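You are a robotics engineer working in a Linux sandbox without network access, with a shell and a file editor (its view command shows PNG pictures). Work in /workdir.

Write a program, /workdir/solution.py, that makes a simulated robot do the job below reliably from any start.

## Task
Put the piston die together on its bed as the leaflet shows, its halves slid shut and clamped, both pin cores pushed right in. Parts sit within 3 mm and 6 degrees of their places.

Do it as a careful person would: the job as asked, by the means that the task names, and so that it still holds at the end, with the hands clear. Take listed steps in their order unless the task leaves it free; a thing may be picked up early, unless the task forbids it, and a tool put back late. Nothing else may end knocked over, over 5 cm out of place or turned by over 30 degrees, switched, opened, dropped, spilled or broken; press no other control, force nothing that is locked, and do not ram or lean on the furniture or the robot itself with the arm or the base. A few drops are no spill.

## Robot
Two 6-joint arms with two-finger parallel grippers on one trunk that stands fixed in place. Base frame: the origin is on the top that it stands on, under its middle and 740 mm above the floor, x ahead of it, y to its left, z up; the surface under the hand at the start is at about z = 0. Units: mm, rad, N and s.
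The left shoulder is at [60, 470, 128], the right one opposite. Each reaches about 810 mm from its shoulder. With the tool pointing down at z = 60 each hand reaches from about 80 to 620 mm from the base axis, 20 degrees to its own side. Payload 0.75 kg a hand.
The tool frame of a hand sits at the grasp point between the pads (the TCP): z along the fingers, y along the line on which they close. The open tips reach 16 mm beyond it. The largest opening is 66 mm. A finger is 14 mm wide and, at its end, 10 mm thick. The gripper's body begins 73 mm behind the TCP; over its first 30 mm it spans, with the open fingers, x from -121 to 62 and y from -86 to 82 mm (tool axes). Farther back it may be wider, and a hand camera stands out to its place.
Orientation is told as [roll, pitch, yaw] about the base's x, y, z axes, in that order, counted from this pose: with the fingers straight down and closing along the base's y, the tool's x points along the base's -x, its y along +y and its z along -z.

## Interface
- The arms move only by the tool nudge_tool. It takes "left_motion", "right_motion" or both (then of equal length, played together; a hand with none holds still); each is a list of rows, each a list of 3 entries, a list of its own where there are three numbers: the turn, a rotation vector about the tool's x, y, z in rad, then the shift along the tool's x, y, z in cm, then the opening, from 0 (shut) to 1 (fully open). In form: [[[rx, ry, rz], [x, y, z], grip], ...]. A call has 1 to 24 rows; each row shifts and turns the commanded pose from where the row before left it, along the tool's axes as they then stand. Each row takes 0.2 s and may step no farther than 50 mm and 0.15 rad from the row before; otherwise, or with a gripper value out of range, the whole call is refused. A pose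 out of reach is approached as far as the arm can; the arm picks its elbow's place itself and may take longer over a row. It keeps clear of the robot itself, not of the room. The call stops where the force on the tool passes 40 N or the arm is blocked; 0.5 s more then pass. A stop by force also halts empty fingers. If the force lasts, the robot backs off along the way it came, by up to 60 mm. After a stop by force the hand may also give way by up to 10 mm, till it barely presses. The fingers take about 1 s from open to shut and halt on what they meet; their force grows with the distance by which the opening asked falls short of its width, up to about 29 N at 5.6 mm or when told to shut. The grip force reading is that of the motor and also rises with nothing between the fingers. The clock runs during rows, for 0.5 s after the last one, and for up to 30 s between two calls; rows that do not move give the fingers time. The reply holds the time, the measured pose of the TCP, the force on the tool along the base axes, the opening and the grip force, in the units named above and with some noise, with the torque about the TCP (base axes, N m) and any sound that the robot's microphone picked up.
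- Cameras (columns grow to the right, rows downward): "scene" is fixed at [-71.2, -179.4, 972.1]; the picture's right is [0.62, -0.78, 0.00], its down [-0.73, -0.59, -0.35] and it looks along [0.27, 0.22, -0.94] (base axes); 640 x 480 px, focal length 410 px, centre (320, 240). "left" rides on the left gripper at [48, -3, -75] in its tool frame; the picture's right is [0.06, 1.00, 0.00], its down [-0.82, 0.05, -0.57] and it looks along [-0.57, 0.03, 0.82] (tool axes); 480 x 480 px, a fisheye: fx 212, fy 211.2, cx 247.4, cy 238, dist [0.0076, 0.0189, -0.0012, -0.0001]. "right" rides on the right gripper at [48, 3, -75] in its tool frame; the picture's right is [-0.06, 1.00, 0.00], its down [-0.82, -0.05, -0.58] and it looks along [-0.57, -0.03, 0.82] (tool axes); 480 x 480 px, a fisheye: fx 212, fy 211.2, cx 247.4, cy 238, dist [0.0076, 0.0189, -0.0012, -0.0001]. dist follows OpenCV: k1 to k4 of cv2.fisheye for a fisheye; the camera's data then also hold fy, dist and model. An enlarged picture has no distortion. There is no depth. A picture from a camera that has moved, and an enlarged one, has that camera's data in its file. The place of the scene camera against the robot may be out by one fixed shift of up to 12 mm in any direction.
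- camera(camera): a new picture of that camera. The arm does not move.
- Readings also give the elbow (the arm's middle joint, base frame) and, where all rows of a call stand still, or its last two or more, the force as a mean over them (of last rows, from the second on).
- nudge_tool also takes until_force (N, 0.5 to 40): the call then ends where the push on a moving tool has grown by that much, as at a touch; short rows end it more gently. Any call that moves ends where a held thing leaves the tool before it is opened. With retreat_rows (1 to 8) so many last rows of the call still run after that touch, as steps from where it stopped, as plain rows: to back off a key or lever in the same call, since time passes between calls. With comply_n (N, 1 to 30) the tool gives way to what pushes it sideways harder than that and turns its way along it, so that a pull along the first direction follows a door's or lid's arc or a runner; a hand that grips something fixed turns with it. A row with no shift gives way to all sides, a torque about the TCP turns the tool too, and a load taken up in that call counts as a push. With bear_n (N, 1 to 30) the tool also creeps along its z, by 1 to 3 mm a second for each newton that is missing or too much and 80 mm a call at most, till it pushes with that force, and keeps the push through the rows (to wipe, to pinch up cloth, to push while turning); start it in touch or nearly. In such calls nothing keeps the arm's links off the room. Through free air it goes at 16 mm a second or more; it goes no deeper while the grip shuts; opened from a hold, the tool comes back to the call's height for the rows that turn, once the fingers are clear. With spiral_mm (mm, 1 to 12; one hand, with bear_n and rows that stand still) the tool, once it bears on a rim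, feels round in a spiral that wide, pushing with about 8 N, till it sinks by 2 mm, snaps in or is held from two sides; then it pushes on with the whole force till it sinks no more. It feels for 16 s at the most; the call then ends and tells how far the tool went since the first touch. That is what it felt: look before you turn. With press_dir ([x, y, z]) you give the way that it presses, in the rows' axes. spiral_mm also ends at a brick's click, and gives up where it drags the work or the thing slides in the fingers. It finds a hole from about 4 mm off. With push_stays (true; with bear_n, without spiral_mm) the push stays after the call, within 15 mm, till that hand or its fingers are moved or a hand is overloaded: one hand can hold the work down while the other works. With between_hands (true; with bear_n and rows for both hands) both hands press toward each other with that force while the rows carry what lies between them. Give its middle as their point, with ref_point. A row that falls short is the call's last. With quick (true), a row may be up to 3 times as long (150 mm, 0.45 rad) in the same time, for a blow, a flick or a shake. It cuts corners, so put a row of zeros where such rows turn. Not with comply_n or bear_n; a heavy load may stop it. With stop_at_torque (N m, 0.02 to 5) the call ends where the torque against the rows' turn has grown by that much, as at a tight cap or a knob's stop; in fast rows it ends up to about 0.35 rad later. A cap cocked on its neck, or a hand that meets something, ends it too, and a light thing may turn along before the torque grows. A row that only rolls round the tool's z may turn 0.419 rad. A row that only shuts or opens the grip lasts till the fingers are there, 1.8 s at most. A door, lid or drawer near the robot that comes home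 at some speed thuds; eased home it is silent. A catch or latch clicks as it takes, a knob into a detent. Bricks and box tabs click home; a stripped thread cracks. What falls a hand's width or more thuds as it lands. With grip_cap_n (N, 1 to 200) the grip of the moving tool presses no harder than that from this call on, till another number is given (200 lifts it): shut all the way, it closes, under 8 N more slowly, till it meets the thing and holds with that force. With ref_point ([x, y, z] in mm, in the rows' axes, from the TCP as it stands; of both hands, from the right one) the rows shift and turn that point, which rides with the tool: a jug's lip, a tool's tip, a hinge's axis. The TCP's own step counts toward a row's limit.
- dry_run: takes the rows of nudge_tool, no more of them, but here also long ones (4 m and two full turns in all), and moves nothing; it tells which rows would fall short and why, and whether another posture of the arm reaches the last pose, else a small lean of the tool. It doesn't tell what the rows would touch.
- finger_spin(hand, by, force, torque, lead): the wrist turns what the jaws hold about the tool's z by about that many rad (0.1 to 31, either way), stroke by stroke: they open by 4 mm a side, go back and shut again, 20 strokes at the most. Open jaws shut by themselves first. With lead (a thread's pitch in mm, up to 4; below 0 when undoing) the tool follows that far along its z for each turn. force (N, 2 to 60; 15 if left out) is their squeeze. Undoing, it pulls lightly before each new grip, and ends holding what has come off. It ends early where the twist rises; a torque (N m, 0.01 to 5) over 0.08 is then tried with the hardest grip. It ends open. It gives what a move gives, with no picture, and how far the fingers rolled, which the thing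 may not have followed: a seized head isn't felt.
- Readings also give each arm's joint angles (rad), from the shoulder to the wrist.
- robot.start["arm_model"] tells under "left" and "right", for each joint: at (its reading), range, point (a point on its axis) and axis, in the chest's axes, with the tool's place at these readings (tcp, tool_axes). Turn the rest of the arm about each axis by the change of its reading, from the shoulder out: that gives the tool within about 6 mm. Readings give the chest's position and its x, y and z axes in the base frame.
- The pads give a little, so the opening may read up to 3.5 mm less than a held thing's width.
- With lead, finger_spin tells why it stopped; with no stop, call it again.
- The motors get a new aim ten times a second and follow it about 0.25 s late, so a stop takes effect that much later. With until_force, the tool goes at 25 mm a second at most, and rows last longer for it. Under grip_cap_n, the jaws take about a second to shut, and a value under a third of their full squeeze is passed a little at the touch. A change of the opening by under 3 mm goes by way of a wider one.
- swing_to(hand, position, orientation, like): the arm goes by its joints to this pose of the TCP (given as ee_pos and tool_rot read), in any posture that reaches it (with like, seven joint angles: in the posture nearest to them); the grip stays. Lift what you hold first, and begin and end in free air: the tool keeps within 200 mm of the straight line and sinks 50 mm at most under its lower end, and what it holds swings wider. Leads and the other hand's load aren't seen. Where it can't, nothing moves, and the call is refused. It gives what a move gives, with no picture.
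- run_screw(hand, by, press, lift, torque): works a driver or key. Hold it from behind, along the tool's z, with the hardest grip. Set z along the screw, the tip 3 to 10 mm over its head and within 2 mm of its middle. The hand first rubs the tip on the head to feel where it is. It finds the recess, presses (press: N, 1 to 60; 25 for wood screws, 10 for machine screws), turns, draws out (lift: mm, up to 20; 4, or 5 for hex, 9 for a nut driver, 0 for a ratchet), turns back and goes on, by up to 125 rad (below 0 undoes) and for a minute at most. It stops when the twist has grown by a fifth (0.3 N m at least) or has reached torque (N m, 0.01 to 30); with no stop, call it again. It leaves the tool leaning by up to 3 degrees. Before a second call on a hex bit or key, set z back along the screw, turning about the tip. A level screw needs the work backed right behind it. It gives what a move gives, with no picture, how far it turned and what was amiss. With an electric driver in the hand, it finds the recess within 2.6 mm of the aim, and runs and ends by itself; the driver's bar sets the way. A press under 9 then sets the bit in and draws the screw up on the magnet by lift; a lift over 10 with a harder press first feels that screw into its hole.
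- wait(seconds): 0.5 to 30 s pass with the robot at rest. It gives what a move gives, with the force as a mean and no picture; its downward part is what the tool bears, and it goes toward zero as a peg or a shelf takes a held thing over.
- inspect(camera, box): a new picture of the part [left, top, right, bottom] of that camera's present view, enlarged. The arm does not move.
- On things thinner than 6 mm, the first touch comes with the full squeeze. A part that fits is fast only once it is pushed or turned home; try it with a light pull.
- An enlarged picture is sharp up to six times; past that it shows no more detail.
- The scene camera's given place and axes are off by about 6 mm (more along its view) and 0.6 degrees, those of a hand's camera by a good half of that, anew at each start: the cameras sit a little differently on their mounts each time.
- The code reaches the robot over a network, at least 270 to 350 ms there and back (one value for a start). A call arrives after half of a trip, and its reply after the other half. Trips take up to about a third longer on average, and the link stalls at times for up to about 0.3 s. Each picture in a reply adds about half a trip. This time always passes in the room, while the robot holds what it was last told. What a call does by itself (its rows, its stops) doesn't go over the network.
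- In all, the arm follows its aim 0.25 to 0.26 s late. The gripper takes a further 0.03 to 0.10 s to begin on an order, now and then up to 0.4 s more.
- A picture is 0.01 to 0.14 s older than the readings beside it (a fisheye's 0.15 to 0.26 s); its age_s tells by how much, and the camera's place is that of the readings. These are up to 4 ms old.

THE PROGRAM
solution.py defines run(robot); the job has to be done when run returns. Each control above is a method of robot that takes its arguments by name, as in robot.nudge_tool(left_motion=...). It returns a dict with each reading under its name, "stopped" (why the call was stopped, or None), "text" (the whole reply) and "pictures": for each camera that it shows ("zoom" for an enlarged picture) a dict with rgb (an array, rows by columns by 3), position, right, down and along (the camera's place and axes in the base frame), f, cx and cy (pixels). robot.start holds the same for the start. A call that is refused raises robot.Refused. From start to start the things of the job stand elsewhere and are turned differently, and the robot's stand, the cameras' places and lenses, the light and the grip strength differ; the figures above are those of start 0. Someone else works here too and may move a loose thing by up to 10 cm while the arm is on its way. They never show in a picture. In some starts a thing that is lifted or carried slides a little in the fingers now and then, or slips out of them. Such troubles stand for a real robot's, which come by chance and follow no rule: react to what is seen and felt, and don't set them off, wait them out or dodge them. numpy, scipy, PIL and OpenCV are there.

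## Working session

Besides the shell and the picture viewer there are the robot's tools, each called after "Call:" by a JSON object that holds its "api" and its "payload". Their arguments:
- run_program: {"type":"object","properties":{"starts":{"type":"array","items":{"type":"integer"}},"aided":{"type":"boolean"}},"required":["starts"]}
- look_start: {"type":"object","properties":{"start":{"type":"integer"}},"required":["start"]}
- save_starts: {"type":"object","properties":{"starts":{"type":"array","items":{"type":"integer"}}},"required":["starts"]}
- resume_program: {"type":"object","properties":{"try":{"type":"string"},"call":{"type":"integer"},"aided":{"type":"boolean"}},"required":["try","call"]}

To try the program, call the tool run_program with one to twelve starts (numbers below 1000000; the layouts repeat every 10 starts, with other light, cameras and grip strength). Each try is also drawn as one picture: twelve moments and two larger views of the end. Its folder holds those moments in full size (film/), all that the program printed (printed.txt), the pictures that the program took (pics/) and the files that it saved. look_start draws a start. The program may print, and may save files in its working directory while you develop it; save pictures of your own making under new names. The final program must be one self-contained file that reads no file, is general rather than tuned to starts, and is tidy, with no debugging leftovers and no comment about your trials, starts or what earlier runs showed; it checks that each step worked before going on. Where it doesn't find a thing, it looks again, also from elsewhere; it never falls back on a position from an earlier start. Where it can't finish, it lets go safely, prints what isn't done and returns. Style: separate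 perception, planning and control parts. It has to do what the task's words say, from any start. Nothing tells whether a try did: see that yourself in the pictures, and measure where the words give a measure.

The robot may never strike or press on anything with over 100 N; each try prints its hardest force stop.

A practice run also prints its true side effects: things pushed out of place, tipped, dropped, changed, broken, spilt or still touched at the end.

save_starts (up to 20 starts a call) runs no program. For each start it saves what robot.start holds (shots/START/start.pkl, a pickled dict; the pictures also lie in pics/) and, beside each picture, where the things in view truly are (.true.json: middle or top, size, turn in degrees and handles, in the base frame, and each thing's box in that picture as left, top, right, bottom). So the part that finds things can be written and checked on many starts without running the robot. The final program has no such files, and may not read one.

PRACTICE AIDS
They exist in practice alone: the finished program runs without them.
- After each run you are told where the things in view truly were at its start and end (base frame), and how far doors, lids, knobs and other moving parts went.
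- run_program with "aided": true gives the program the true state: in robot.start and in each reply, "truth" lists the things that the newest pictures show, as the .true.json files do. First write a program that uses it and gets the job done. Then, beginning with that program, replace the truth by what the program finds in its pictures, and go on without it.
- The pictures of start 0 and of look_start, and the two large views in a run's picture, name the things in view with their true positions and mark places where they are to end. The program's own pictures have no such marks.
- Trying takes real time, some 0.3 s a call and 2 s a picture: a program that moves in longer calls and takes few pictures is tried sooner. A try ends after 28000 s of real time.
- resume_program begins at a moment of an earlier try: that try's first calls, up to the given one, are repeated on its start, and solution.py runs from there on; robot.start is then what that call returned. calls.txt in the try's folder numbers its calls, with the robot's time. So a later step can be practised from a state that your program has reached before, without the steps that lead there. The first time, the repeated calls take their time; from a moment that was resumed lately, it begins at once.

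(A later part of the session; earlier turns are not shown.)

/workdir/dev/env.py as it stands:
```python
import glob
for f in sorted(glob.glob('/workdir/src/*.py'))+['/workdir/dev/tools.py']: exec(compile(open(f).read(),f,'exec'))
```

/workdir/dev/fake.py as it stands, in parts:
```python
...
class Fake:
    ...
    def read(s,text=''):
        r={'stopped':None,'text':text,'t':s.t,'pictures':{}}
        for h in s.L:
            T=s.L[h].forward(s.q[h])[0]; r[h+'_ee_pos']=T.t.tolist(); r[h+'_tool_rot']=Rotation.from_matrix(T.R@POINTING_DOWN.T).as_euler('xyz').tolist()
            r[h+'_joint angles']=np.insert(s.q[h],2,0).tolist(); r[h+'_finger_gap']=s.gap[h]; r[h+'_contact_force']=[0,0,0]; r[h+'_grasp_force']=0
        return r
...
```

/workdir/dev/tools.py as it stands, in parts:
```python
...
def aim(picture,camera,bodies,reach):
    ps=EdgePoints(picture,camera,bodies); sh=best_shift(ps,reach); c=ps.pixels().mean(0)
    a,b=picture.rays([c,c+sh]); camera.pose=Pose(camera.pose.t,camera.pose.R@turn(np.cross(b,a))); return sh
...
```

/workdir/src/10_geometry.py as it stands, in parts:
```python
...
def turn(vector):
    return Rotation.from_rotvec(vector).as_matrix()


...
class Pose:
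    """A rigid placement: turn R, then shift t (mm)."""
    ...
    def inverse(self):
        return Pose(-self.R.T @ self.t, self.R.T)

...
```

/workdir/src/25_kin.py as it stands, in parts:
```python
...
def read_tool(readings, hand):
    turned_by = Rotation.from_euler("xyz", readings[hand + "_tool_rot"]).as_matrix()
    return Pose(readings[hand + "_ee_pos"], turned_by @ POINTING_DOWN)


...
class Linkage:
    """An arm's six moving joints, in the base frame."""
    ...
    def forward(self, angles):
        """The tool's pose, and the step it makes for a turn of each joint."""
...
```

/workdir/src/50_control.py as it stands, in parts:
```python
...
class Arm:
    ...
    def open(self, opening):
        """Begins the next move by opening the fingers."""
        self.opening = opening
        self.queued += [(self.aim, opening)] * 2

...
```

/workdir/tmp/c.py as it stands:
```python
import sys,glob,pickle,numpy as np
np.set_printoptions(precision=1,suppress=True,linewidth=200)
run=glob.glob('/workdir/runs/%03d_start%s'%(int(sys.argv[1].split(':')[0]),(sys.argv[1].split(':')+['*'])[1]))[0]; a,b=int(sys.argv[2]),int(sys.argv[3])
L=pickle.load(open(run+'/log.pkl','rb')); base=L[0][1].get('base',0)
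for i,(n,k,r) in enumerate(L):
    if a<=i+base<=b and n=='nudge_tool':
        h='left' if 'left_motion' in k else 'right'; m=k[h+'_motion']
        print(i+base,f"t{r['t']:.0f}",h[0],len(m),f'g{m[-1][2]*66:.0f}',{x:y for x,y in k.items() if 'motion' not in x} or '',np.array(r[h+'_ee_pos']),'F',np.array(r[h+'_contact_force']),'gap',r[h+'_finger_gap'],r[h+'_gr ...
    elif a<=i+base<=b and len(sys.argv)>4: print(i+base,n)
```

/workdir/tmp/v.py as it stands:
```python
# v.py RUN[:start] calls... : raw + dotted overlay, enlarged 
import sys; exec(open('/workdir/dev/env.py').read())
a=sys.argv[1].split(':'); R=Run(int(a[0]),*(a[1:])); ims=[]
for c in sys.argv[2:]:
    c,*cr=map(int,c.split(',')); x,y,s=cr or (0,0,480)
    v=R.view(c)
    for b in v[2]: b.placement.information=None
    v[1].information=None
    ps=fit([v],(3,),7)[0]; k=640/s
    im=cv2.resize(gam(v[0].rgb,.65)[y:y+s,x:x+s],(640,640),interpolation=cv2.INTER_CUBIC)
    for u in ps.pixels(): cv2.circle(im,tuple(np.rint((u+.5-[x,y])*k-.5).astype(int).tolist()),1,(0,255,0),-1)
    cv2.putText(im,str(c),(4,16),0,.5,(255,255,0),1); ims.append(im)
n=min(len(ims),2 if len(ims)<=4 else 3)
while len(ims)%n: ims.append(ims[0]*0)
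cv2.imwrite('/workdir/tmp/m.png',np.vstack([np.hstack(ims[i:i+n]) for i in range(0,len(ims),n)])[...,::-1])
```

```bash
cd /workdir; cat runs/025*/printed.txt; ls -la runs/025*
```

```text
survey: [] [207.98  -1.05  -0.  ] 2.070606063629507
== 3 left half at call 16 t=48 wall=64 cpu=38
  [17] grasp left 2.91 [-0.98 -0.19 -0.  ] [-1.   -0.04  0.  ]
  [22] at grasp [-0.12 -0.2   1.48]
  [24] look failed
  [27] held True  [ 0.25 -0.07 -0.03] [-0.32  0.03  1.65] 10.9
  [29] line 4.96 [0.59 1.42 0.  ] 0.48
  [31] line 3.43 [-0.88  0.86  0.  ] 0.45
  [33] line 1.93 [-0.47 -0.33 -0.  ] 0.34
  [34] feed 5.33 [-0.49 -0.68 -0.  ] [ 0.2 -0.7 -4.2]
  [35] feed 0.00 [-0.02 -0.98 -0.  ] [-0.5  0.9  7.6]
  [37] slid -0.08 [-3.5  9.  -7.1]
    judge [0.69 0.52]
  [39] done [ 0.06 -0.25 -0.48] 0.83
== 4 right half at call 39 t=120 wall=111 cpu=45
  [41] grasp right 2.92 [-0.98 -0.19 -0.  ] [-1.   -0.04  0.  ]
  [46] at grasp [ 0.6   0.7  -0.83]
  [48] held True  [-0.16  0.1   0.48] [ 0.03  0.23 -0.63] 10.8
  [51] held True  [0.23 0.13 0.13] [ 0.54 -0.58 -1.94] 10.7
  [53] line 5.53 [ 0.86  0.35 -0.  ] 0.08
  [54] feed 4.85 [ 1.17  0.11 -0.  ] [ 0.8  0.  -4.7]
  [55] feed -0.35 [0.74 0.7  0.  ] [-1.1 -4.2  2.9]
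  [57] slid 0.80 [-2.1 -5.7 -7. ]
    judge [0.82 0.75]
  [59] done [ 0.55 -0.52 -0.13] 0.34
== 5 far clamp at call 59 t=165 wall=147 cpu=51
  [61] grasp left 4.94 [ 0.38 -0.93  0.  ] [-0.03  1.    0.  ]
  [68] at grasp [ 0.81 -0.71 -0.18]
  [70] look failed
  [76] line 6.46 [ 0.65 -0.08  0.  ] 0.40
  [77] feed 17.75 [0.6  0.04 0.  ] [-0.1 -1.2  1.2]
  [78] feed 16.16 [0.38 0.23 0.  ] [-0.7  1.3 -0.7]
  [79] feed 12.35 [0.48 0.27 0.  ] [ 0.7 -2.6  0. ]
  [80] feed 3.63 [0.4  0.26 0.  ] [ 0.6 -1.9  0.2]
  [81] feed -0.06 [ 0.5  -0.07  0.  ] [0.2 0.2 5. ]
    judge [0.94 0.82]
  [83] done [-1.05 -1.01  0.72] 0.95
== 6 near clamp at call 83 t=230 wall=195 cpu=61
  [84] grasp left 3.68 [-0.9  -0.43  0.  ] [-1.   -0.02  0.  ]
  [90] at grasp [-0.23 -0.19  0.43]
  [98] line 8.53 [-0.25 -0.74  0.  ] 0.09
  [99] feed 16.46 [-0.22  0.16  0.  ] [ 0.  -1.4  0.8]
  [100] feed 11.58 [-0.05  0.21  0.  ] [-0.8  1.   0.5]
  [101] feed 0.79 [ 0.02 -0.    0.  ] [-0.1 -0.8  0.8]
  [102] feed -0.21 [ 0.18 -0.61  0.  ] [-0.3  1.  13.8]
    judge [0.9  0.84]
  [104] done [-0.18 -0.4   0.2 ] 0.29
== 7 left pin core at call 104 t=276 wall=237 cpu=70
  [105] grasp left 4.53 [-0.03  1.    0.01] [-0.04  1.    0.  ]
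  [110] at grasp [0.37 0.22 0.39]
  [116] held True  [-0.15  0.01 -0.  ] [-0.05  1.27 -0.29] 21.0
  [118] line 6.91 [-0.11 -0.   -1.34] 0.19
  [120] line 5.36 [-0.61 -0.02 -0.35] 0.25
  [121] feed 23.53 [-0.6  -0.02 -0.19] [-1.2  6.7 -0.6]
  [122] feed 14.59 [-0.36 -0.01  0.22] [-1.7  5.3 -0.6]
  [123] feed 5.04 [0.11 0.   0.39] [-1.2  6.1 -2. ]
  [127] !! stopped in row 8 (left hand): the force on the tool passed its limit at 40 N (the readings are from after the stop); the commanded pose is now the measured one None left joints allow a turn about the tool's z of: [2.269, -3.665] | stopped in row 8 (left hand): the force on the tool passed its limit at 40 N (the readings are from after the stop); the commanded pose is now the measured one
  [127] pressed [-0.97 -5.45 -5.14] [-1.6  5.7  6.5]
  [128] !! stopped in row 6 (left hand): the force on the tool passed its limit at 43 N (the readings are from after the stop); the commanded pose is now the measured one None left joints allow a turn about the tool's z of: [2.269, -3.665] | stopped in row 6 (left hand): the force on the tool passed its limit at 43 N (the readings are from after the stop); the commanded pose is now the measured one
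  [128] pressed [-1.27 -5.29 -5.49] [-1.8  5.7  5. ]
    judge [0.71 0.6 ]
  [131] done [-0.34  0.22  1.82] 1.63
== 9 ring insert at call 131 t=337 wall=297 cpu=80
  [132] grasp left 11.99 [-0.25  0.97  0.  ] [-0.29  0.96  0.  ]
  [137] at grasp [-1.73 -0.57 -0.04]
  [138] at grasp [-0.48  0.45  0.84]
  [140] look failed
  [144] held True  [-0.03  0.03 -0.38] [-0.33 -1.17  0.01] 50.5
  [146] line 6.80 [-0.32 -0.74  0.  ] 0.28
  [148] line 4.62 [-0.22 -0.7   0.  ] 0.04
  [149] feed 6.77 [0.8  0.13 0.  ] [0.3 0.1 7.7]
  [153] pressed [-0.31  0.71 -1.01] [-0.9  0.6 12.9]
  [154] pressed [-0.32  0.75 -0.87] [-1.3  3.8 15.4]
    judge [0.85 0.44]
  [157] done [0.18 0.97 2.2 ] 0.79
== 10 left dowel at call 157 t=403 wall=371 cpu=99
  [159] grasp right 4.53 [ 0.29 -0.96  0.  ] [-0.47 -0.88  0.  ]
  [164] at grasp [ 0.34 -0.23 -0.59]
  [172] line 4.11 [ 0.29 -0.56  0.  ] 0.23
  [173] feed 11.05 [-0.43  0.83  0.  ] [ 1.9  6.3 -0.1]
  [174] feed 9.35 [-0.62  0.66  0.  ] [3.1 6.8 0.2]
  [175] feed 3.22 [-0.12  0.59  0.  ] [3.5 5.9 2.6]
  [176] feed 3.28 [-0.13  0.93  0.  ] [1.8 3.5 6.9]
  [177] feed 3.26 [-0.43  1.04  0.  ] [-2.8 -6.   6. ]
  [178] held True  [-0.21 -0.04 -0.14] [-0.12 -1.51 -0.02] 8.5
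  [178] fed 3.36 [0.14 1.2  0.  ]
  [180] held True  [0.19 0.07 0.27] [0.25 1.72 0.01] 8.5
  [182] line 6.12 [-0.62  0.02  0.  ] 0.31
  [183] feed 10.64 [-0.04  0.01  0.  ] [3.1 7.9 0.2]
  [184] feed 3.26 [-0.46 -0.05  0.  ] [ 3.   7.8 -0.3]
  [185] feed 3.13 [-0.32  0.45  0.  ] [1.6 4.2 4.6]
  [186] feed 2.88 [-0.21  0.66  0.  ] [-1.6 -6.5  8. ]
  [187] held True  [-0.27  0.05 -0.14] [-0.34 -1.63  0.  ] 8.5
  [187] fed 3.33 [0.1  1.07 0.  ]
  [189] held True  [ 0.22 -0.    0.09] [0.44 1.83 0.02] 8.5
  [191] line 5.84 [-0.77 -0.02  0.  ] 0.26
  [192] feed 11.23 [-0.15 -0.6   0.  ] [ 3.1  8.1 -0.3]
  [193] feed 9.70 [-0.22 -0.19  0.  ] [1.5 4.9 0.7]
  [194] feed 3.17 [-0.52  0.2   0.  ] [0.9 5.4 4.8]
  [195] feed 3.11 [-0.49  0.36  0.  ] [-2.3 -6.1  7.1]
  [196] feed 3.13 [-0.3   0.67  0.  ] [-1.6 -6.3  6.4]
  [197] held True  [-0.29 -0.01 -0.08] [ 0.09 -1.63  0.02] 8.5
  [197] fed 3.32 [0.21 1.08 0.  ]
  [199] held True  [0.25 0.05 0.15] [ 0.02  1.75 -0.01] 8.5
  [201] line 7.00 [ 0.17 -0.08 -0.  ] 0.11
  [202] feed 11.67 [-1.31 -0.33 -0.  ] [ 3.   7.9 -0.5]
  [203] feed 11.19 [-0.88  0.21 -0.  ] [3.7 7.3 2.8]
  [204] feed 3.77 [-0.4   0.23 -0.  ] [3.9 9.  1.4]
  [205] feed 3.21 [-0.25  0.11 -0.  ] [-0.5 -5.1  6.2]
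  [206] feed 3.06 [-0.23  1.31 -0.  ] [-2.5 -8.8  6.1]
  [207] held True  [-0.29  0.01 -0.1 ] [ 0.03 -1.55  0.03] 8.5
  [207] fed 3.30 [0.33 1.5  0.  ]
  [209] held True  [0.33 0.08 0.17] [ 0.01  2.32 -0.01] 8.5
  [211] line 6.84 [-0.48 -1.01  0.  ] 0.26
  [213] line 4.60 [-0.69  0.2  -0.  ] 0.22
  [214] feed 11.07 [ 0.33  0.46 -0.  ] [1.4 5.7 0.3]
  [215] feed 11.14 [ 0.49  0.93 -0.  ] [1.8 4.8 1.5]
  [216] feed 10.63 [ 0.    0.79 -0.  ] [1.3 4.8 3.7]
  [217] fed 10.65 [0.25 0.45 0.  ]
  [219] held True  [-0.18  0.03 -0.05] [-0.19 -1.91  0.04] 8.5
  [221] held True  [-0.34  0.09  0.06] [ 0.28  1.3  -0.04] 8.5
  [221] line 6.58 [-1.52 -0.41  0.  ] 1.16
  [223] held True  [ 0.35 -0.11 -0.04] [-0.33 -1.36  0.02] 8.5
  [223] line 5.79 [-0.93  3.39  0.  ] 0.66
  [225] line 3.45 [-0.92 -1.08  0.  ] 0.51
  [227] line 0.66 [-1.27 -0.87  0.  ] 1.07
  [229] line 4.21 [-0.42  2.94  0.  ] 0.09
  [231] line 3.50 [-0.98  0.85  0.  ] 0.95
  [232] feed 9.92 [-0.45 -0.3   0.  ] [-0.9 -3.5  0.4]
  [233] feed 3.16 [-0.09  0.35  0.  ] [2.3 8.4 0.7]
  [234] feed 3.20 [-0.13  0.53  0.  ] [2.1 4.4 6.4]
  [235] feed 3.02 [-0.09  0.86  0.  ] [-2.8 -5.   7. ]
  [236] fed 3.28 [-0.09  1.2   0.  ]
  [238] held True  [ 0.17 -0.01  0.12] [0.15 1.39 0.03] 8.5
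  [240] line 9.66 [1.05 2.74 0.  ] 0.22
  [242] line 6.42 [0.28 1.53 0.  ] 0.85
  [244] line 4.30 [0.46 0.35 0.  ] 1.37
  [245] feed 10.89 [0.03 1.17 0.  ] [2.3 6.3 2.2]
  [246] feed 8.85 [-0.42  0.93  0.  ] [0.8 2.3 2. ]
  [247] feed 2.75 [-0.39  1.08  0.  ] [1.8 2.4 7.4]
  [248] feed 2.62 [-0.13  1.62  0.  ] [ 0.3  1.9 10.1]
  [249] feed 2.80 [-0.31  1.39  0.  ] [-3.1 -8.3  7.7]
  [250] fed 3.19 [-0.36  1.61  0.  ]
  [252] held True  [ 0.34 -0.01  0.22] [0.33 2.33 0.01] 8.5
left dowel: the dowel doesn't go in
  [257] line 6.16 [ 0.27 -0.88  0.  ] 0.11
  [259] line 4.33 [ 0.06 -1.02  0.  ] 0.27
  [261] line 2.83 [-0.13  0.01  0.  ] 0.10
  [262] feed 11.11 [-0.33 -0.    0.  ] [1.1 0.5 1. ]
  [263] feed 1.81 [-0.38  0.22  0.  ] [0.6 0.4 2.4]
  [264] feed -1.06 [0.56 0.84 0.  ] [-4.6 -2.3 17.4]
== 11 right dowel at call 265 t=626 wall=656 cpu=143
  [266] grasp right 5.27 [-0.69 -0.73 -0.01] [-0.89  0.47  0.  ]
  [271] at grasp [-0.59  0.49 -0.18]
  [279] line 6.18 [-0.16  0.81  0.  ] 0.12
  [281] line 4.12 [-0.31  0.37  0.  ] 0.15
  [282] feed 11.05 [0.3  0.06 0.  ] [0.6 0.  4.5]
  [283] feed 8.18 [ 0.48 -0.03  0.  ] [-0.2 -1.2  2.6]
  [284] feed 3.40 [0.55 0.27 0.  ] [-0.2 -1.8 13.3]
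  [285] feed 3.41 [0.61 0.4  0.  ] [-0.9 -2.4 15.1]
  [286] feed 3.43 [0.75 0.47 0.  ] [-1.1 -3.2 15. ]
  [287] fed 3.44 [0.53 0.29 0.  ]
  [291] line 5.52 [ 0.88 -0.88  0.  ] 1.94
  [293] line 5.43 [0.36 0.29 0.  ] 0.26
  [294] feed 11.05 [0.09 0.4  0.  ] [3.1 4.7 1.2]
  [295] feed 10.86 [0.06 0.27 0.  ] [2.3 2.9 2.3]
  [296] feed 3.36 [0.4  0.43 0.  ] [-1.9 -5.6  3.7]
  [297] feed 3.36 [0.3  0.91 0.  ] [-2.7 -6.8 10.3]
  [298] feed 3.27 [0.27 0.96 0.  ] [-2.  -6.2 12.6]
  [299] fed 3.17 [0.4  0.65 0.  ]
  [303] line 7.74 [-1.5   1.12  0.  ] 0.46
  [305] line 5.82 [-1.3   1.13  0.  ] 0.57
  [307] line 5.09 [-1.15  0.99  0.  ] 0.70
  [309] line 4.14 [-0.57  0.79  0.  ] 0.86
  [311] line -0.00 [-0.94 -0.47  0.  ] 0.94
  [313] line 0.15 [-0.19  1.17  0.  ] 1.25
  [314] feed 9.58 [-0.3  -0.07  0.  ] [ 1.7  1.9 -0.9]
  [315] feed 3.10 [-0.03 -0.21  0.  ] [-2.4 -6.1  4. ]
  [316] feed 3.10 [0.41 0.92 0.  ] [-2.4 -7.1  9.5]
  [317] feed 3.01 [0.42 1.01 0.  ] [ -3.5 -10.2   9.3]
  [318] fed 3.12 [0.19 0.79 0.  ]
  [322] line 5.48 [-0.49  0.    0.  ] 0.09
  [323] feed 11.32 [-0.83  0.28  0.  ] [3.6 4.6 1.2]
  [324] feed 10.64 [-0.1   0.16  0.  ] [3.3 3.7 2.3]
  [325] feed 3.19 [-0.29 -0.05  0.  ] [3.4 4.3 2.8]
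  [326] feed 3.09 [-0.    0.08  0.  ] [-1.6 -6.6  6.1]
  [327] feed 3.00 [0.32 0.56 0.  ] [-1.5 -6.1 11.8]
  [328] fed 3.06 [0.11 0.4  0.  ]
  [332] line 6.78 [-0.62  0.12  0.  ] 0.27
  [333] feed 11.83 [0.67 0.49 0.  ] [ 2.1  5.6 -0.2]
  [334] feed 10.77 [ 0.54 -0.3   0.  ] [1.7 4.  1. ]
  [335] feed 3.10 [0.46 0.41 0.  ] [-3.3 -5.1  2.6]
  [336] feed 3.01 [0.62 0.72 0.  ] [-3.9 -7.9  8.4]
  [337] feed 2.73 [0.62 0.9  0.  ] [-2.6 -5.3 14.4]
  [338] fed 2.81 [0.29 0.48 0.  ]
  [342] line 6.46 [-0.77  0.22  0.  ] 0.19
  [343] feed 11.11 [-0.78 -0.67  0.  ] [2.  6.7 0.1]
  [344] feed 10.14 [ 0.1  -0.58  0.  ] [1.9 4.5 0.6]
  [345] feed 2.98 [-0.1  -0.36  0.  ] [-2.1 -5.3  4.3]
  [346] feed 2.79 [0.24 0.27 0.  ] [-2.2 -6.6  6.9]
  [347] feed 2.70 [0.3  0.39 0.  ] [-1.3 -3.6  9.4]
  [348] fed 2.75 [0.14 0.36 0.  ]
  [352] line 6.74 [-0.61  0.17  0.  ] 0.43
  [353] feed 11.66 [-0.14  1.3   0.  ] [ 1.7  5.  -0.1]
  [354] feed 10.78 [0.46 0.94 0.  ] [1.6 2.9 2.7]
  [355] feed 10.19 [0.64 0.98 0.  ] [ -3.8 -10.5  13.3]
  [356] fed 10.48 [0.31 0.67 0.  ]
right dowel: the dowel doesn't go in
  [364] line 5.98 [-0.02 -0.34  0.  ] 0.22
  [365] feed 11.14 [0.03 0.54 0.  ] [ 1.  -0.3  1.5]
  [366] feed 1.63 [-0.44 -0.19  0.  ] [-0.5 -1.2  2.1]
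  [367] feed -0.60 [0.68 0.81 0.  ] [-4.  -1.4 17.6]
== 12 foam filter at call 368 t=842 wall=1056 cpu=188
  [369] grasp right 9.57 [0.81 0.59 0.  ] [-0.85 -0.53  0.  ]
  [375] at grasp [-1.8  -0.63  0.25]
  [376] at grasp [-0.94  0.11  0.58]
  [378] look failed
  [378] held True  [ 0.15  0.21 -0.11] [ 0.02 -2.03  0.28] 23.2
  [383] held True  [-0.02 -0.18 -0.25] [-0.31  1.16  0.02] 23.2
  [385] line 5.51 [ 1.6  -0.77  0.  ] 0.18
  [387] line 4.03 [0.46 0.28 0.  ] 0.58
  [388] feed 5.77 [ 0.41 -0.68  0.  ] [-0.6 -0.3  1.4]
  [389] feed 1.38 [-0.38 -0.71  0.  ] [-0.2 -2.1  9.2]
  [390] feed 1.22 [-0.38 -0.61  0.  ] [-1.  -2.4  9.6]
  [391] feed 0.57 [-0.46 -0.51  0.  ] [-0.7 -2.9  8.6]
    judge [0.97 0.7 ]
  [393] done [-0.01  0.2   2.21] 1.29
== 13 crown die at call 393 t=923 wall=1155 cpu=220
  [394] grasp right 2.95 [-0.92  0.39 -0.01] [-1.   -0.03  0.  ]
  [399] at grasp [ 0.5  -0.49  0.47]
  [401] look failed
  [407] line 6.18 [1.22 0.01 0.  ] 0.42
  [409] line 1.91 [ 0.97 -0.87  0.  ] 0.59
  [411] line 1.23 [ 0.4  -0.61  0.  ] 0.82
  [412] feed 14.19 [0.91 0.05 0.  ] [ 1.   0.8 -2.4]
  [413] feed 3.56 [ 0.16 -0.41  0.  ] [ 1.1  0.2 -2.7]
  [414] feed -0.10 [0.26 0.21 0.  ] [1.  1.  6.1]
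  [416] look failed
    judge [0.82 0.8 ]
  [416] done [ 0.45  0.16 -0.43] 1.72
== 14 pouring cup at call 416 t=995 wall=1245 cpu=254
  [417] grasp right 2.92 [ 0.87  0.49 -0.  ] [-0.3   0.95  0.  ]
  [424] at grasp [-0.45  0.12 -0.05]
  [426] look failed
  [433] line 6.08 [ 1.41 -0.09  0.  ] 0.19
  [435] line 5.09 [1.29 0.12 0.  ] 0.12
  [437] line 3.22 [0.18 0.16 0.  ] 0.35
  [438] feed 4.09 [0.35 0.44 0.  ] [0.3 0.2 0.7]
  [439] feed 0.87 [0.32 1.18 0.  ] [-0.4 -2.8 14.3]
    judge [0.86 0.77]
  [441] done [ 0.56 -0.19  1.12] 0.21
== 15 feeder sleeve at call 441 t=1082 wall=1328 cpu=285
  [442] grasp right 53.10 [-0.96  0.27  0.01] [0.83 0.55 0.02]
  [447] at grasp [-0.68 -0.4  -0.69]
  [456] line 6.14 [ 1.3  -0.56  0.01] 0.20
  [458] line 5.14 [ 0.66  1.45 -0.02] 0.86
  [460] line 4.16 [ 0.4  -0.57  0.01] 1.10
  [461] feed 12.28 [ 0.58 -0.22  0.01] [-1.2 -3.4  2.6]
  [462] feed 12.10 [ 0.49  0.32 -0.  ] [-1.8 -2.7  4.3]
  [463] feed 11.46 [ 0.75  1.07 -0.02] [1.9 5.8 1.8]
  [464] fed 11.73 [0.34 0.04 0.  ]
  [468] line 7.44 [-0.04  0.22 -0.01] 0.17
  [469] feed 14.74 [ 0.31  2.22 -0.05] [-0.5 -2.1 -0.1]
  [470] feed 12.66 [-0.36  0.14 -0.01] [-1.1 -4.6  1. ]
  [471] feed 12.54 [-0.37  0.22 -0.01] [-1.9 -7.2  3. ]
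  [472] feed 12.27 [-0.07  0.91 -0.02] [1.5 6.3 1.4]
  [473] fed 11.92 [-0.24  0.39 -0.01]
  [477] line 7.29 [-0.33 -0.3   0.  ] 0.09
  [478] feed 14.24 [ 1.15  2.66 -0.05] [-0.7 -4.5  2.6]
  [479] feed 12.26 [ 0.09  0.03 -0.  ] [-1.3 -4.3  2.8]
  [480] feed 12.15 [-0.    0.06 -0.  ] [-1.  -4.8  6.1]
  [481] feed 9.21 [ 0.11  1.05 -0.02] [2.2 7.1 0.8]
  [482] feed 3.12 [-0.17  0.97 -0.02] [2.5 6.2 0.6]
  [483] feed 0.17 [ 0.25  1.49 -0.03] [1.5 4.2 0.1]
    judge [0.97 0.69]
  [485] done [ 0.26  0.15 -0.38] 1.00
end 1213.7 1515.4162638187408 {'swing_to': 1.4, 'nudge_tool': 853.1, 'camera': 47.1, 'dry_run': 78.6, 'inspect': 211.9}
total 762440
drwxr-xr-x  4 agent agent     4096 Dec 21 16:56 .
drwxr-xr-x 40 agent agent     4096 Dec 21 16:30 ..
-rw-r--r--  1 agent agent    10570 Jan  1  1970 calls.txt
-rw-r--r--  1 agent agent 62249639 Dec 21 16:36 ck10.pkl
-rw-r--r--  1 agent agent 62249636 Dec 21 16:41 ck11.pkl
-rw-r--r--  1 agent agent 62249645 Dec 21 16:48 ck12.pkl
-rw-r--r--  1 agent agent 62249696 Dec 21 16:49 ck13.pkl
-rw-r--r--  1 agent agent 62249745 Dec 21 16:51 ck14.pkl
-rw-r--r--  1 agent agent 62249794 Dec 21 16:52 ck15.pkl
-rw-r--r--  1 agent agent 49804620 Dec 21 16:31 ck3.pkl
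-rw-r--r--  1 agent agent 56027051 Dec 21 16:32 ck4.pkl
-rw-r--r--  1 agent agent 62249447 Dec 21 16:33 ck5.pkl
-rw-r--r--  1 agent agent 62249496 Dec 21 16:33 ck6.pkl
-rw-r--r--  1 agent agent 62249545 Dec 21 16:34 ck7.pkl
-rw-r--r--  1 agent agent 62249587 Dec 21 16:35 ck9.pkl
drwxr-xr-x  2 agent agent     4096 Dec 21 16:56 film
-rw-r--r--  1 agent agent  1403212 Jan  1  1970 film.png
-rw-r--r--  1 agent agent   935146 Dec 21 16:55 log.pkl
-rw-r--r--  1 agent agent 16172898 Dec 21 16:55 logpics0.pkl
-rw-r--r--  1 agent agent 18289978 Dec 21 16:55 logpics1.pkl
-rw-r--r--  1 agent agent 15155402 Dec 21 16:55 logpics2.pkl
drwxr-xr-x  2 agent agent    12288 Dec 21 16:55 pics
-rw-r--r--  1 agent agent    13894 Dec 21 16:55 printed.txt
-rw-r--r--  1 agent agent   104479 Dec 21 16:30 solution.py
-rw-r--r--  1 agent agent   260879 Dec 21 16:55 states.pkl
```

```bash
cd /workdir && rm runs/025_start9/ck*.pkl && python tmp/v.py 25 126 131 152 157 393 416 && python tmp/c.py 25 123 131 && python tmp/c.py 25 149 157
```

```text
123 t320 l 7 g0  [209.9  55.   53.8] F [-1.2  6.1 -2. ] gap 21.0 33.1   
124 t324 l 11 g28  [209.4  54.6  84.9] F [-0.1 -0.6 -2.5] gap 27.9 0.1   
125 t328 l 13 g5  [210.6  78.7  60.1] F [-1.   4.2  9.9] gap 5.2 0.1   
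127 t331 l 8 g5  [211.5  74.7  60.7] F [-1.6  5.7  6.5] gap 6.0 1.5 stopped in row 8 (left hand): the force on the tool passed its limit at 40 N (the readings are from after the stop); the commanded pose is now the measured one  
128 t333 l 8 g5  [211.7  74.3  61.1] F [-1.8  5.7  5. ] gap 6.1 2.0 stopped in row 6 (left hand): the force on the tool passed its limit at 43 N (the readings are from after the stop); the commanded pose is now the measured one  
129 t335 l 7 g5  [211.6  73.3  71.1] F [ 0.5 -1.2 -3.5] gap 5.5 0.0   
130 t337 l 4 g30  [210.5  74.1  81. ] F [ 0.8 -1.4 -3.4] gap 30.7 0.1   
149 t387 l 6 g0  [211.5  -5.2  84.2] F [0.3 0.1 7.7] gap 50.5 33.6   
150 t390 l 11 g59  [210.4  -4.5 114.2] F [-0.4 -0.7 -3.4] gap 58.6 0.0   
151 t393 l 9 g46  [211.1  -6.1  98.7] F [-0.4 -1.1  1.8] gap 45.8 0.3   
153 t397 l 10 g46  [211.3  -6.2  84.2] F [-0.9  0.6 12.9] gap 45.5 0.0   
154 t399 l 6 g46  [211.3  -6.2  84.1] F [-1.3  3.8 15.4] gap 45.5 0.1   
155 t402 l 7 g46  [210.8  -5.9 101.2] F [ 0.2  0.  -3.2] gap 45.7 0.0   
156 t403 l 4 g46  [210.7  -6.  111.1] F [ 0.8  0.5 -2.9] gap 45.7 0.0   
```

View /workdir/tmp/m.png

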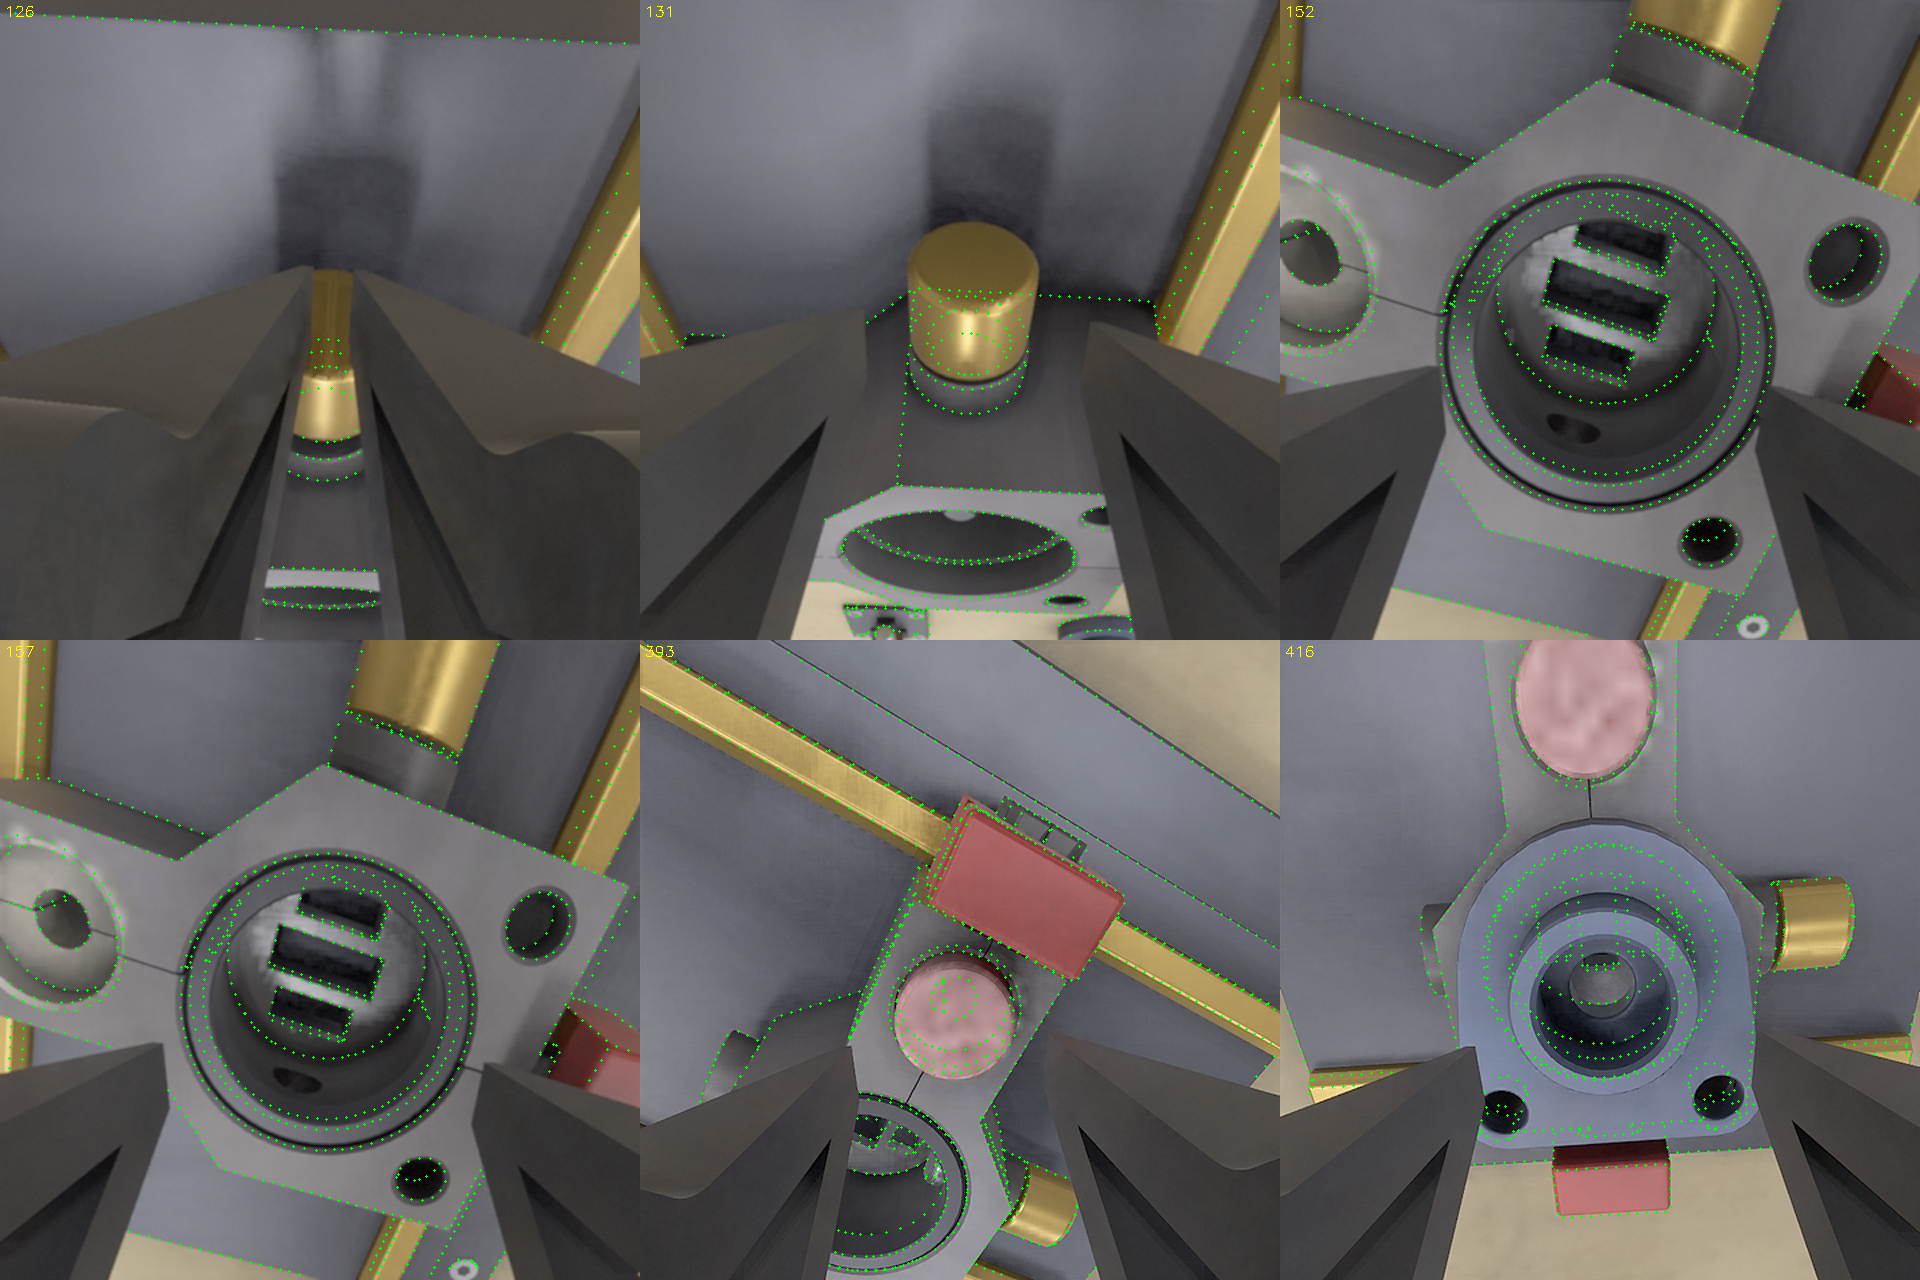

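```bash
cd /workdir && cat > tmp/j.py <<'P'
# j.py RUN a b : per-joint motion, lead (aim - q) and read torque
exec(open('/workdir/dev/env.py').read())
def joints(n,start='*'):
    d=glob.glob(f"/workdir/runs/{n:03d}_start{start}")[0]; L=pickle.load(open(d+'/log.pkl','rb')); S=L[0][2]; out=[]
    Lk={h:Linkage(S,h) for h in('left','right')}; cmd={h:read_tool(S,h) for h in Lk}; q={h:np.array(S[h+'_joint angles'])[Lk[h].moving] for h in Lk}; aim=dict(q)
    for i,(nm,k,r) in enumerate(L):
        if nm!='nudge_tool': continue
        h='left' if 'left_motion' in k else 'right'; lk=Lk[h]; aims=[]
        for rv,sh,g in k[h+'_motion']:
            cmd[h]=cmd[h]@Pose(np.array(sh)*10,turn(rv)); aim[h]=lk.inverse(cmd[h],aim[h]); aims.append(aim[h])
        now=lk.inverse(read_tool(r,h),np.array(r[h+'_joint angles'])[lk.moving]); T,J=lk.forward(now)
        F=np.array(r.get(h+'_mean force',r[h+'_contact_force'])); tau=J.T@np.r_[F/1000,r[h+'_wrist_torque']]
        out.append(dict(i=i,h=h,q=now,dq=now-q[h],lead=aim[h]-now,aims=np.array(aims),q0=q[h],tau=tau,F=F,J=J,T=T,gap=r[h+'_finger_gap'],grip=r[h+'_grasp_force'],tag=r['tag'],stop=r['stopped'])); q[h]=now
        if r['stopped'] or 'out of reach' in r['text']: cmd[h]=read_tool(r,h); aim[h]=now
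    return out
if __name__=='__main__':
    a=sys.argv[1].split(':'); np.set_printoptions(precision=1,suppress=True,linewidth=220,formatter={'float':lambda x:'%6.1f'%x})
    for o in joints(int(a[0]),*a[1:]):
        if int(sys.argv[2])<=o['i']<=int(sys.argv[3]): print(o['i'],o['h'][0],'dq',np.clip(o['dq']*1000,-999,999),'lead',o['lead']*1000,'tau',o['tau'][:3],'F',o['F'],'z %.1f'%o['T'].t[2])
P
python tmp/j.py 25 166 186; python tmp/j.py 25 450 483; python tmp/j.py 25 72 81
```

```text
167 r dq [ 806.8  902.6 -999.0  -13.8  754.3  999.0] lead [   1.8    1.2  -29.2   -3.4    9.4    4.3] tau [   0.4    0.4    1.4] F [  -2.8   -5.6   -1.0] z 143.3
168 r dq [   0.3    1.6   57.4   -3.0  -65.9    7.5] lead [   1.6  -31.6   -5.3   -0.5   -2.7   -3.2] tau [  -0.0   -0.4   -1.8] F [   2.8    7.4    0.9] z 125.2
171 r dq [   3.6  -17.7   77.6   -6.1  -74.2    2.3] lead [   0.2  -32.8   -9.4    4.3   -0.3   -3.0] tau [  -0.3   -0.2   -1.9] F [   3.5    8.0    0.3] z 111.3
173 r dq [  -0.0   -1.3   22.5    5.0  -29.9   -7.2] lead [   0.2  -31.5   -3.1    3.4   -4.2   -2.0] tau [  -0.1   -0.1   -1.7] F [   2.7    7.1    0.1] z 105.3
174 r dq [   0.3    0.0    5.7    0.0   -5.7    0.2] lead [  -0.1  -31.5   -0.0   -0.2   -8.3    1.1] tau [   0.1   -0.2   -1.6] F [   2.2    6.9    0.2] z 103.6
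175 r dq [  -0.1   -9.2   36.9   -1.8  -40.6    1.2] lead [  -2.9  -22.4  -11.2    2.3    2.2   -0.3] tau [  -0.1   -1.3   -2.3] F [   2.7    6.7    2.4] z 97.5
176 r dq [  -0.3  -11.7   20.5    1.2  -22.2    0.9] lead [  -2.6  -10.7   -4.6    1.2   -5.2   -2.1] tau [   0.0   -3.8   -2.9] F [   1.2    3.5    7.3] z 97.6
177 r dq [   0.4   25.2  -44.6    0.5   44.6   -0.5] lead [  -3.0    7.2   -5.9    0.7   -6.8   -0.9] tau [   0.1   -3.1   -0.5] F [  -2.3   -5.7    6.1] z 97.5
179 r dq [  -0.6   23.7 -111.9    4.9  124.9    0.4] lead [  -3.4   -4.1  -16.0    2.8    2.8   -6.9] tau [   0.0    0.5    1.6] F [  -2.4   -6.4   -1.0] z 118.4
181 r dq [  -1.1  -27.2   64.2   -2.0  -66.9   -3.9] lead [  -2.3  -35.3   -3.1    0.1   -5.8   -3.0] tau [  -0.0   -0.2   -1.9] F [   2.9    8.1    0.2] z 113.6
183 r dq [   0.4   -2.7   33.2   -3.0  -37.3    4.7] lead [   1.3  -32.6   -5.3    0.1   -4.1   -2.3] tau [  -0.1   -0.3   -1.9] F [   3.0    7.7    0.4] z 105.1
184 r dq [   1.1   -1.9   28.2   -0.6  -31.3    0.4] lead [   0.2  -30.8   -0.3    1.0  -10.4   -2.7] tau [  -0.1   -0.3   -2.0] F [   3.0    7.7    0.3] z 97.7
185 r dq [   1.1  -13.4   24.2   -2.3  -26.7    0.8] lead [  -0.8  -17.4   -5.7    3.2   -5.6   -3.4] tau [  -0.2   -2.8   -2.7] F [   2.1    4.8    5.2] z 97.6
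186 r dq [  -0.8   12.9  -21.9    1.7   20.9   -0.6] lead [  -2.6   11.9  -15.7    5.8    2.5   -6.2] tau [   0.1   -3.4   -0.6] F [  -2.3   -6.0    6.8] z 97.3
450 r dq [-315.5   25.7 -506.1    2.5  473.7 -999.0] lead [  -0.7   -5.1   -7.3    3.2  -10.4  -12.2] tau [  -0.1    0.3    1.4] F [  -1.6   -5.3   -1.3] z 173.5
451 r dq [  32.8   26.4  -47.1    5.9   -6.9 -999.0] lead [  -1.1   -2.9   -6.3    3.5   -7.4  -12.7] tau [  -0.2   -0.1   -0.1] F [   0.4    0.1    0.5] z 175.2
452 r dq [   1.1    2.2   76.0    0.2  -73.9  -72.7] lead [  -1.4    0.0   -0.8    3.3  -11.1   -6.6] tau [  -0.2   -0.7   -0.5] F [   0.6    0.4    1.7] z 151.3
455 r dq [   3.2   56.8  -55.7   -4.6   53.6   15.6] lead [   0.5    0.3  -14.2    0.3   -3.3   -1.3] tau [  -0.1    0.5    1.6] F [  -1.6   -5.5   -1.4] z 140.1
457 r dq [   0.6    7.2   -9.5    2.9    2.4    7.4] lead [   0.1   -4.0   -4.7    3.5  -14.0   -5.4] tau [   0.0    0.6    1.7] F [  -1.7   -5.4   -1.4] z 139.4
459 r dq [  -6.0    2.6   -0.5   12.4    8.5   -6.6] lead [  -4.9   -1.5   -4.2    3.5   -7.7   -9.7] tau [   0.0   -0.0    0.6] F [  -0.9   -2.6   -0.2] z 138.4
461 r dq [   7.2   10.5    2.4  -15.3   -5.4   11.7] lead [   0.9    2.5   -6.5   -0.5  -11.4   -7.7] tau [  -0.1   -0.6    0.5] F [  -0.9   -3.4    1.4] z 132.4
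462 r dq [   0.8    1.3   -1.5   -0.7   -0.5   -3.1] lead [  -0.4    3.1   -5.0    0.3  -13.9   -8.9] tau [  -0.1   -2.1   -0.4] F [  -0.9   -3.2    4.6] z 132.2
463 r dq [   1.4  -22.1   38.7   -3.3  -43.9   -1.7] lead [  -1.1  -28.9    5.4    3.5  -16.4   -7.7] tau [   0.0   -1.0   -1.8] F [   1.6    5.3    2.3] z 131.5
465 r dq [  -0.8  -30.7    7.6    2.9    6.3   -1.8] lead [   1.1  -28.9   -2.2    0.6   -9.2    2.2] tau [  -0.1    0.1   -1.3] F [   1.8    5.6    0.1] z 144.3
467 r dq [   0.9   35.4  -47.4   -0.8   36.0    2.4] lead [   0.2    0.4  -13.5   -0.3   -5.2    0.1] tau [  -0.1    0.5    1.5] F [  -1.3   -5.3   -1.4] z 141.1
469 r dq [   0.5   16.4   -4.8   -0.6   -4.6    1.4] lead [  -0.3    1.6   -8.7    0.3   -8.5   -0.5] tau [  -0.1    0.0    0.8] F [  -0.7   -3.0    0.1] z 134.4
470 r dq [   0.1    5.3   -1.9    0.2   10.8    1.0] lead [  -0.4    1.6   -6.8    0.0   -8.8   -1.0] tau [  -0.1   -0.5    0.7] F [  -1.2   -4.4    0.6] z 132.4
471 r dq [   0.1    1.6   -2.3   -0.2    2.1   -0.9] lead [  -0.6    3.6   -4.6   -0.9  -15.8    0.3] tau [  -0.0   -1.7    0.7] F [  -2.2   -7.5    3.3] z 132.3
472 r dq [   0.3  -23.1   39.2   -1.1  -43.8    0.1] lead [  -0.8  -27.6    5.4   -0.0  -18.0   -0.2] tau [  -0.1   -0.9   -1.9] F [   1.9    5.6    2.1] z 132.0
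474 r dq [  -0.8  -25.2    3.3    0.8   11.9    3.4] lead [  -5.5  -33.6    2.0    4.0  -13.2   -3.6] tau [   0.0    0.5   -0.9] F [   1.4    4.7   -0.9] z 143.4
476 r dq [  -0.2   25.3  -33.6    0.9   23.2    5.0] lead [  -6.4    1.2  -15.0    4.6   -5.8   -6.9] tau [   0.1    0.6    1.6] F [  -1.7   -5.2   -1.5] z 141.0
478 r dq [  -0.2   20.7  -10.7   -2.6   -3.8   -2.2] lead [  -6.2   -1.7   -4.3    1.7  -12.2   -9.7] tau [   0.2   -0.7    0.5] F [  -1.6   -3.8    1.2] z 133.9
479 r dq [  -0.7    4.3   -0.5    2.9   12.1   -1.0] lead [  -5.4    2.2   -3.8    1.8   -7.3   -8.3] tau [   0.2   -1.2    0.2] F [  -1.7   -4.1    2.2] z 132.0
480 r dq [   0.2   -0.1    0.4   -0.1   -0.3   -1.8] lead [   0.3    5.9   -4.2   -2.2  -13.4   -6.5] tau [   0.0   -3.0   -0.6] F [  -1.7   -5.1    6.1] z 131.9
481 r dq [   1.6  -18.7   40.9   -2.8  -47.3    3.4] lead [  -1.3  -32.1    4.3    0.5  -16.2   -5.9] tau [  -0.1   -0.3   -1.8] F [   2.2    6.8    0.9] z 128.9
482 r dq [   0.3   -1.9   23.6    0.4  -26.0    0.8] lead [  -1.5  -30.2    6.7    0.1  -20.1  -11.0] tau [   0.0   -0.2   -1.6] F [   1.9    6.1    0.4] z 122.8
483 r dq [   1.3   -6.2   20.3   -4.1  -25.1    0.6] lead [  -7.8  -24.0    0.2    4.2  -10.8  -11.5] tau [  -0.0   -0.7   -2.0] F [   2.0    6.5    1.3] z 119.8
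72 l dq [-222.8  477.1 -703.8    5.0  234.3  995.2] lead [  -2.1  -12.9   -2.7   -0.9    0.6    3.7] tau [   0.1    0.3    0.8] F [  -1.4    2.6   -0.8] z 119.7
75 l dq [  -0.0   -1.5   28.1   -4.1  -27.0   14.5] lead [  -2.0  -11.4   -5.4   -2.7    3.0    6.8] tau [   0.0   -0.3   -0.6] F [   0.8   -2.0    0.7] z 112.1
77 l dq [  -0.1    2.8   17.7   -0.0  -20.4    0.1] lead [  -1.9  -14.2   11.7    2.5  -15.1   -3.5] tau [   0.1   -0.5   -0.5] F [   0.4   -1.2    1.3] z 105.4
78 l dq [   0.6    1.7    2.5   -0.7   -2.3   -0.3] lead [  -2.5  -15.8    6.8    3.2  -11.0   -3.2] tau [  -0.1    0.1    0.4] F [  -0.4    1.4   -0.1] z 103.8
79 l dq [  -0.5    0.3   12.2    0.7  -14.5   -5.5] lead [  -2.0  -16.1   -2.9    2.4   -0.1    2.3] tau [  -0.1    0.0   -0.5] F [   1.1   -2.3    0.1] z 100.0
80 l dq [  -0.3    0.5   28.5    0.9  -34.0   -2.1] lead [  -1.6  -10.3   -4.2    1.5    0.5    4.5] tau [   0.0   -0.5   -0.7] F [   0.8   -2.0    1.1] z 91.3
81 l dq [   1.1    7.3   -0.2   -2.5   -3.7    8.6] lead [  -2.8  -12.9    9.4    3.5  -13.8    0.9] tau [  -0.0   -1.7   -0.8] F [  -0.1    0.3    3.6] z 87.6
```

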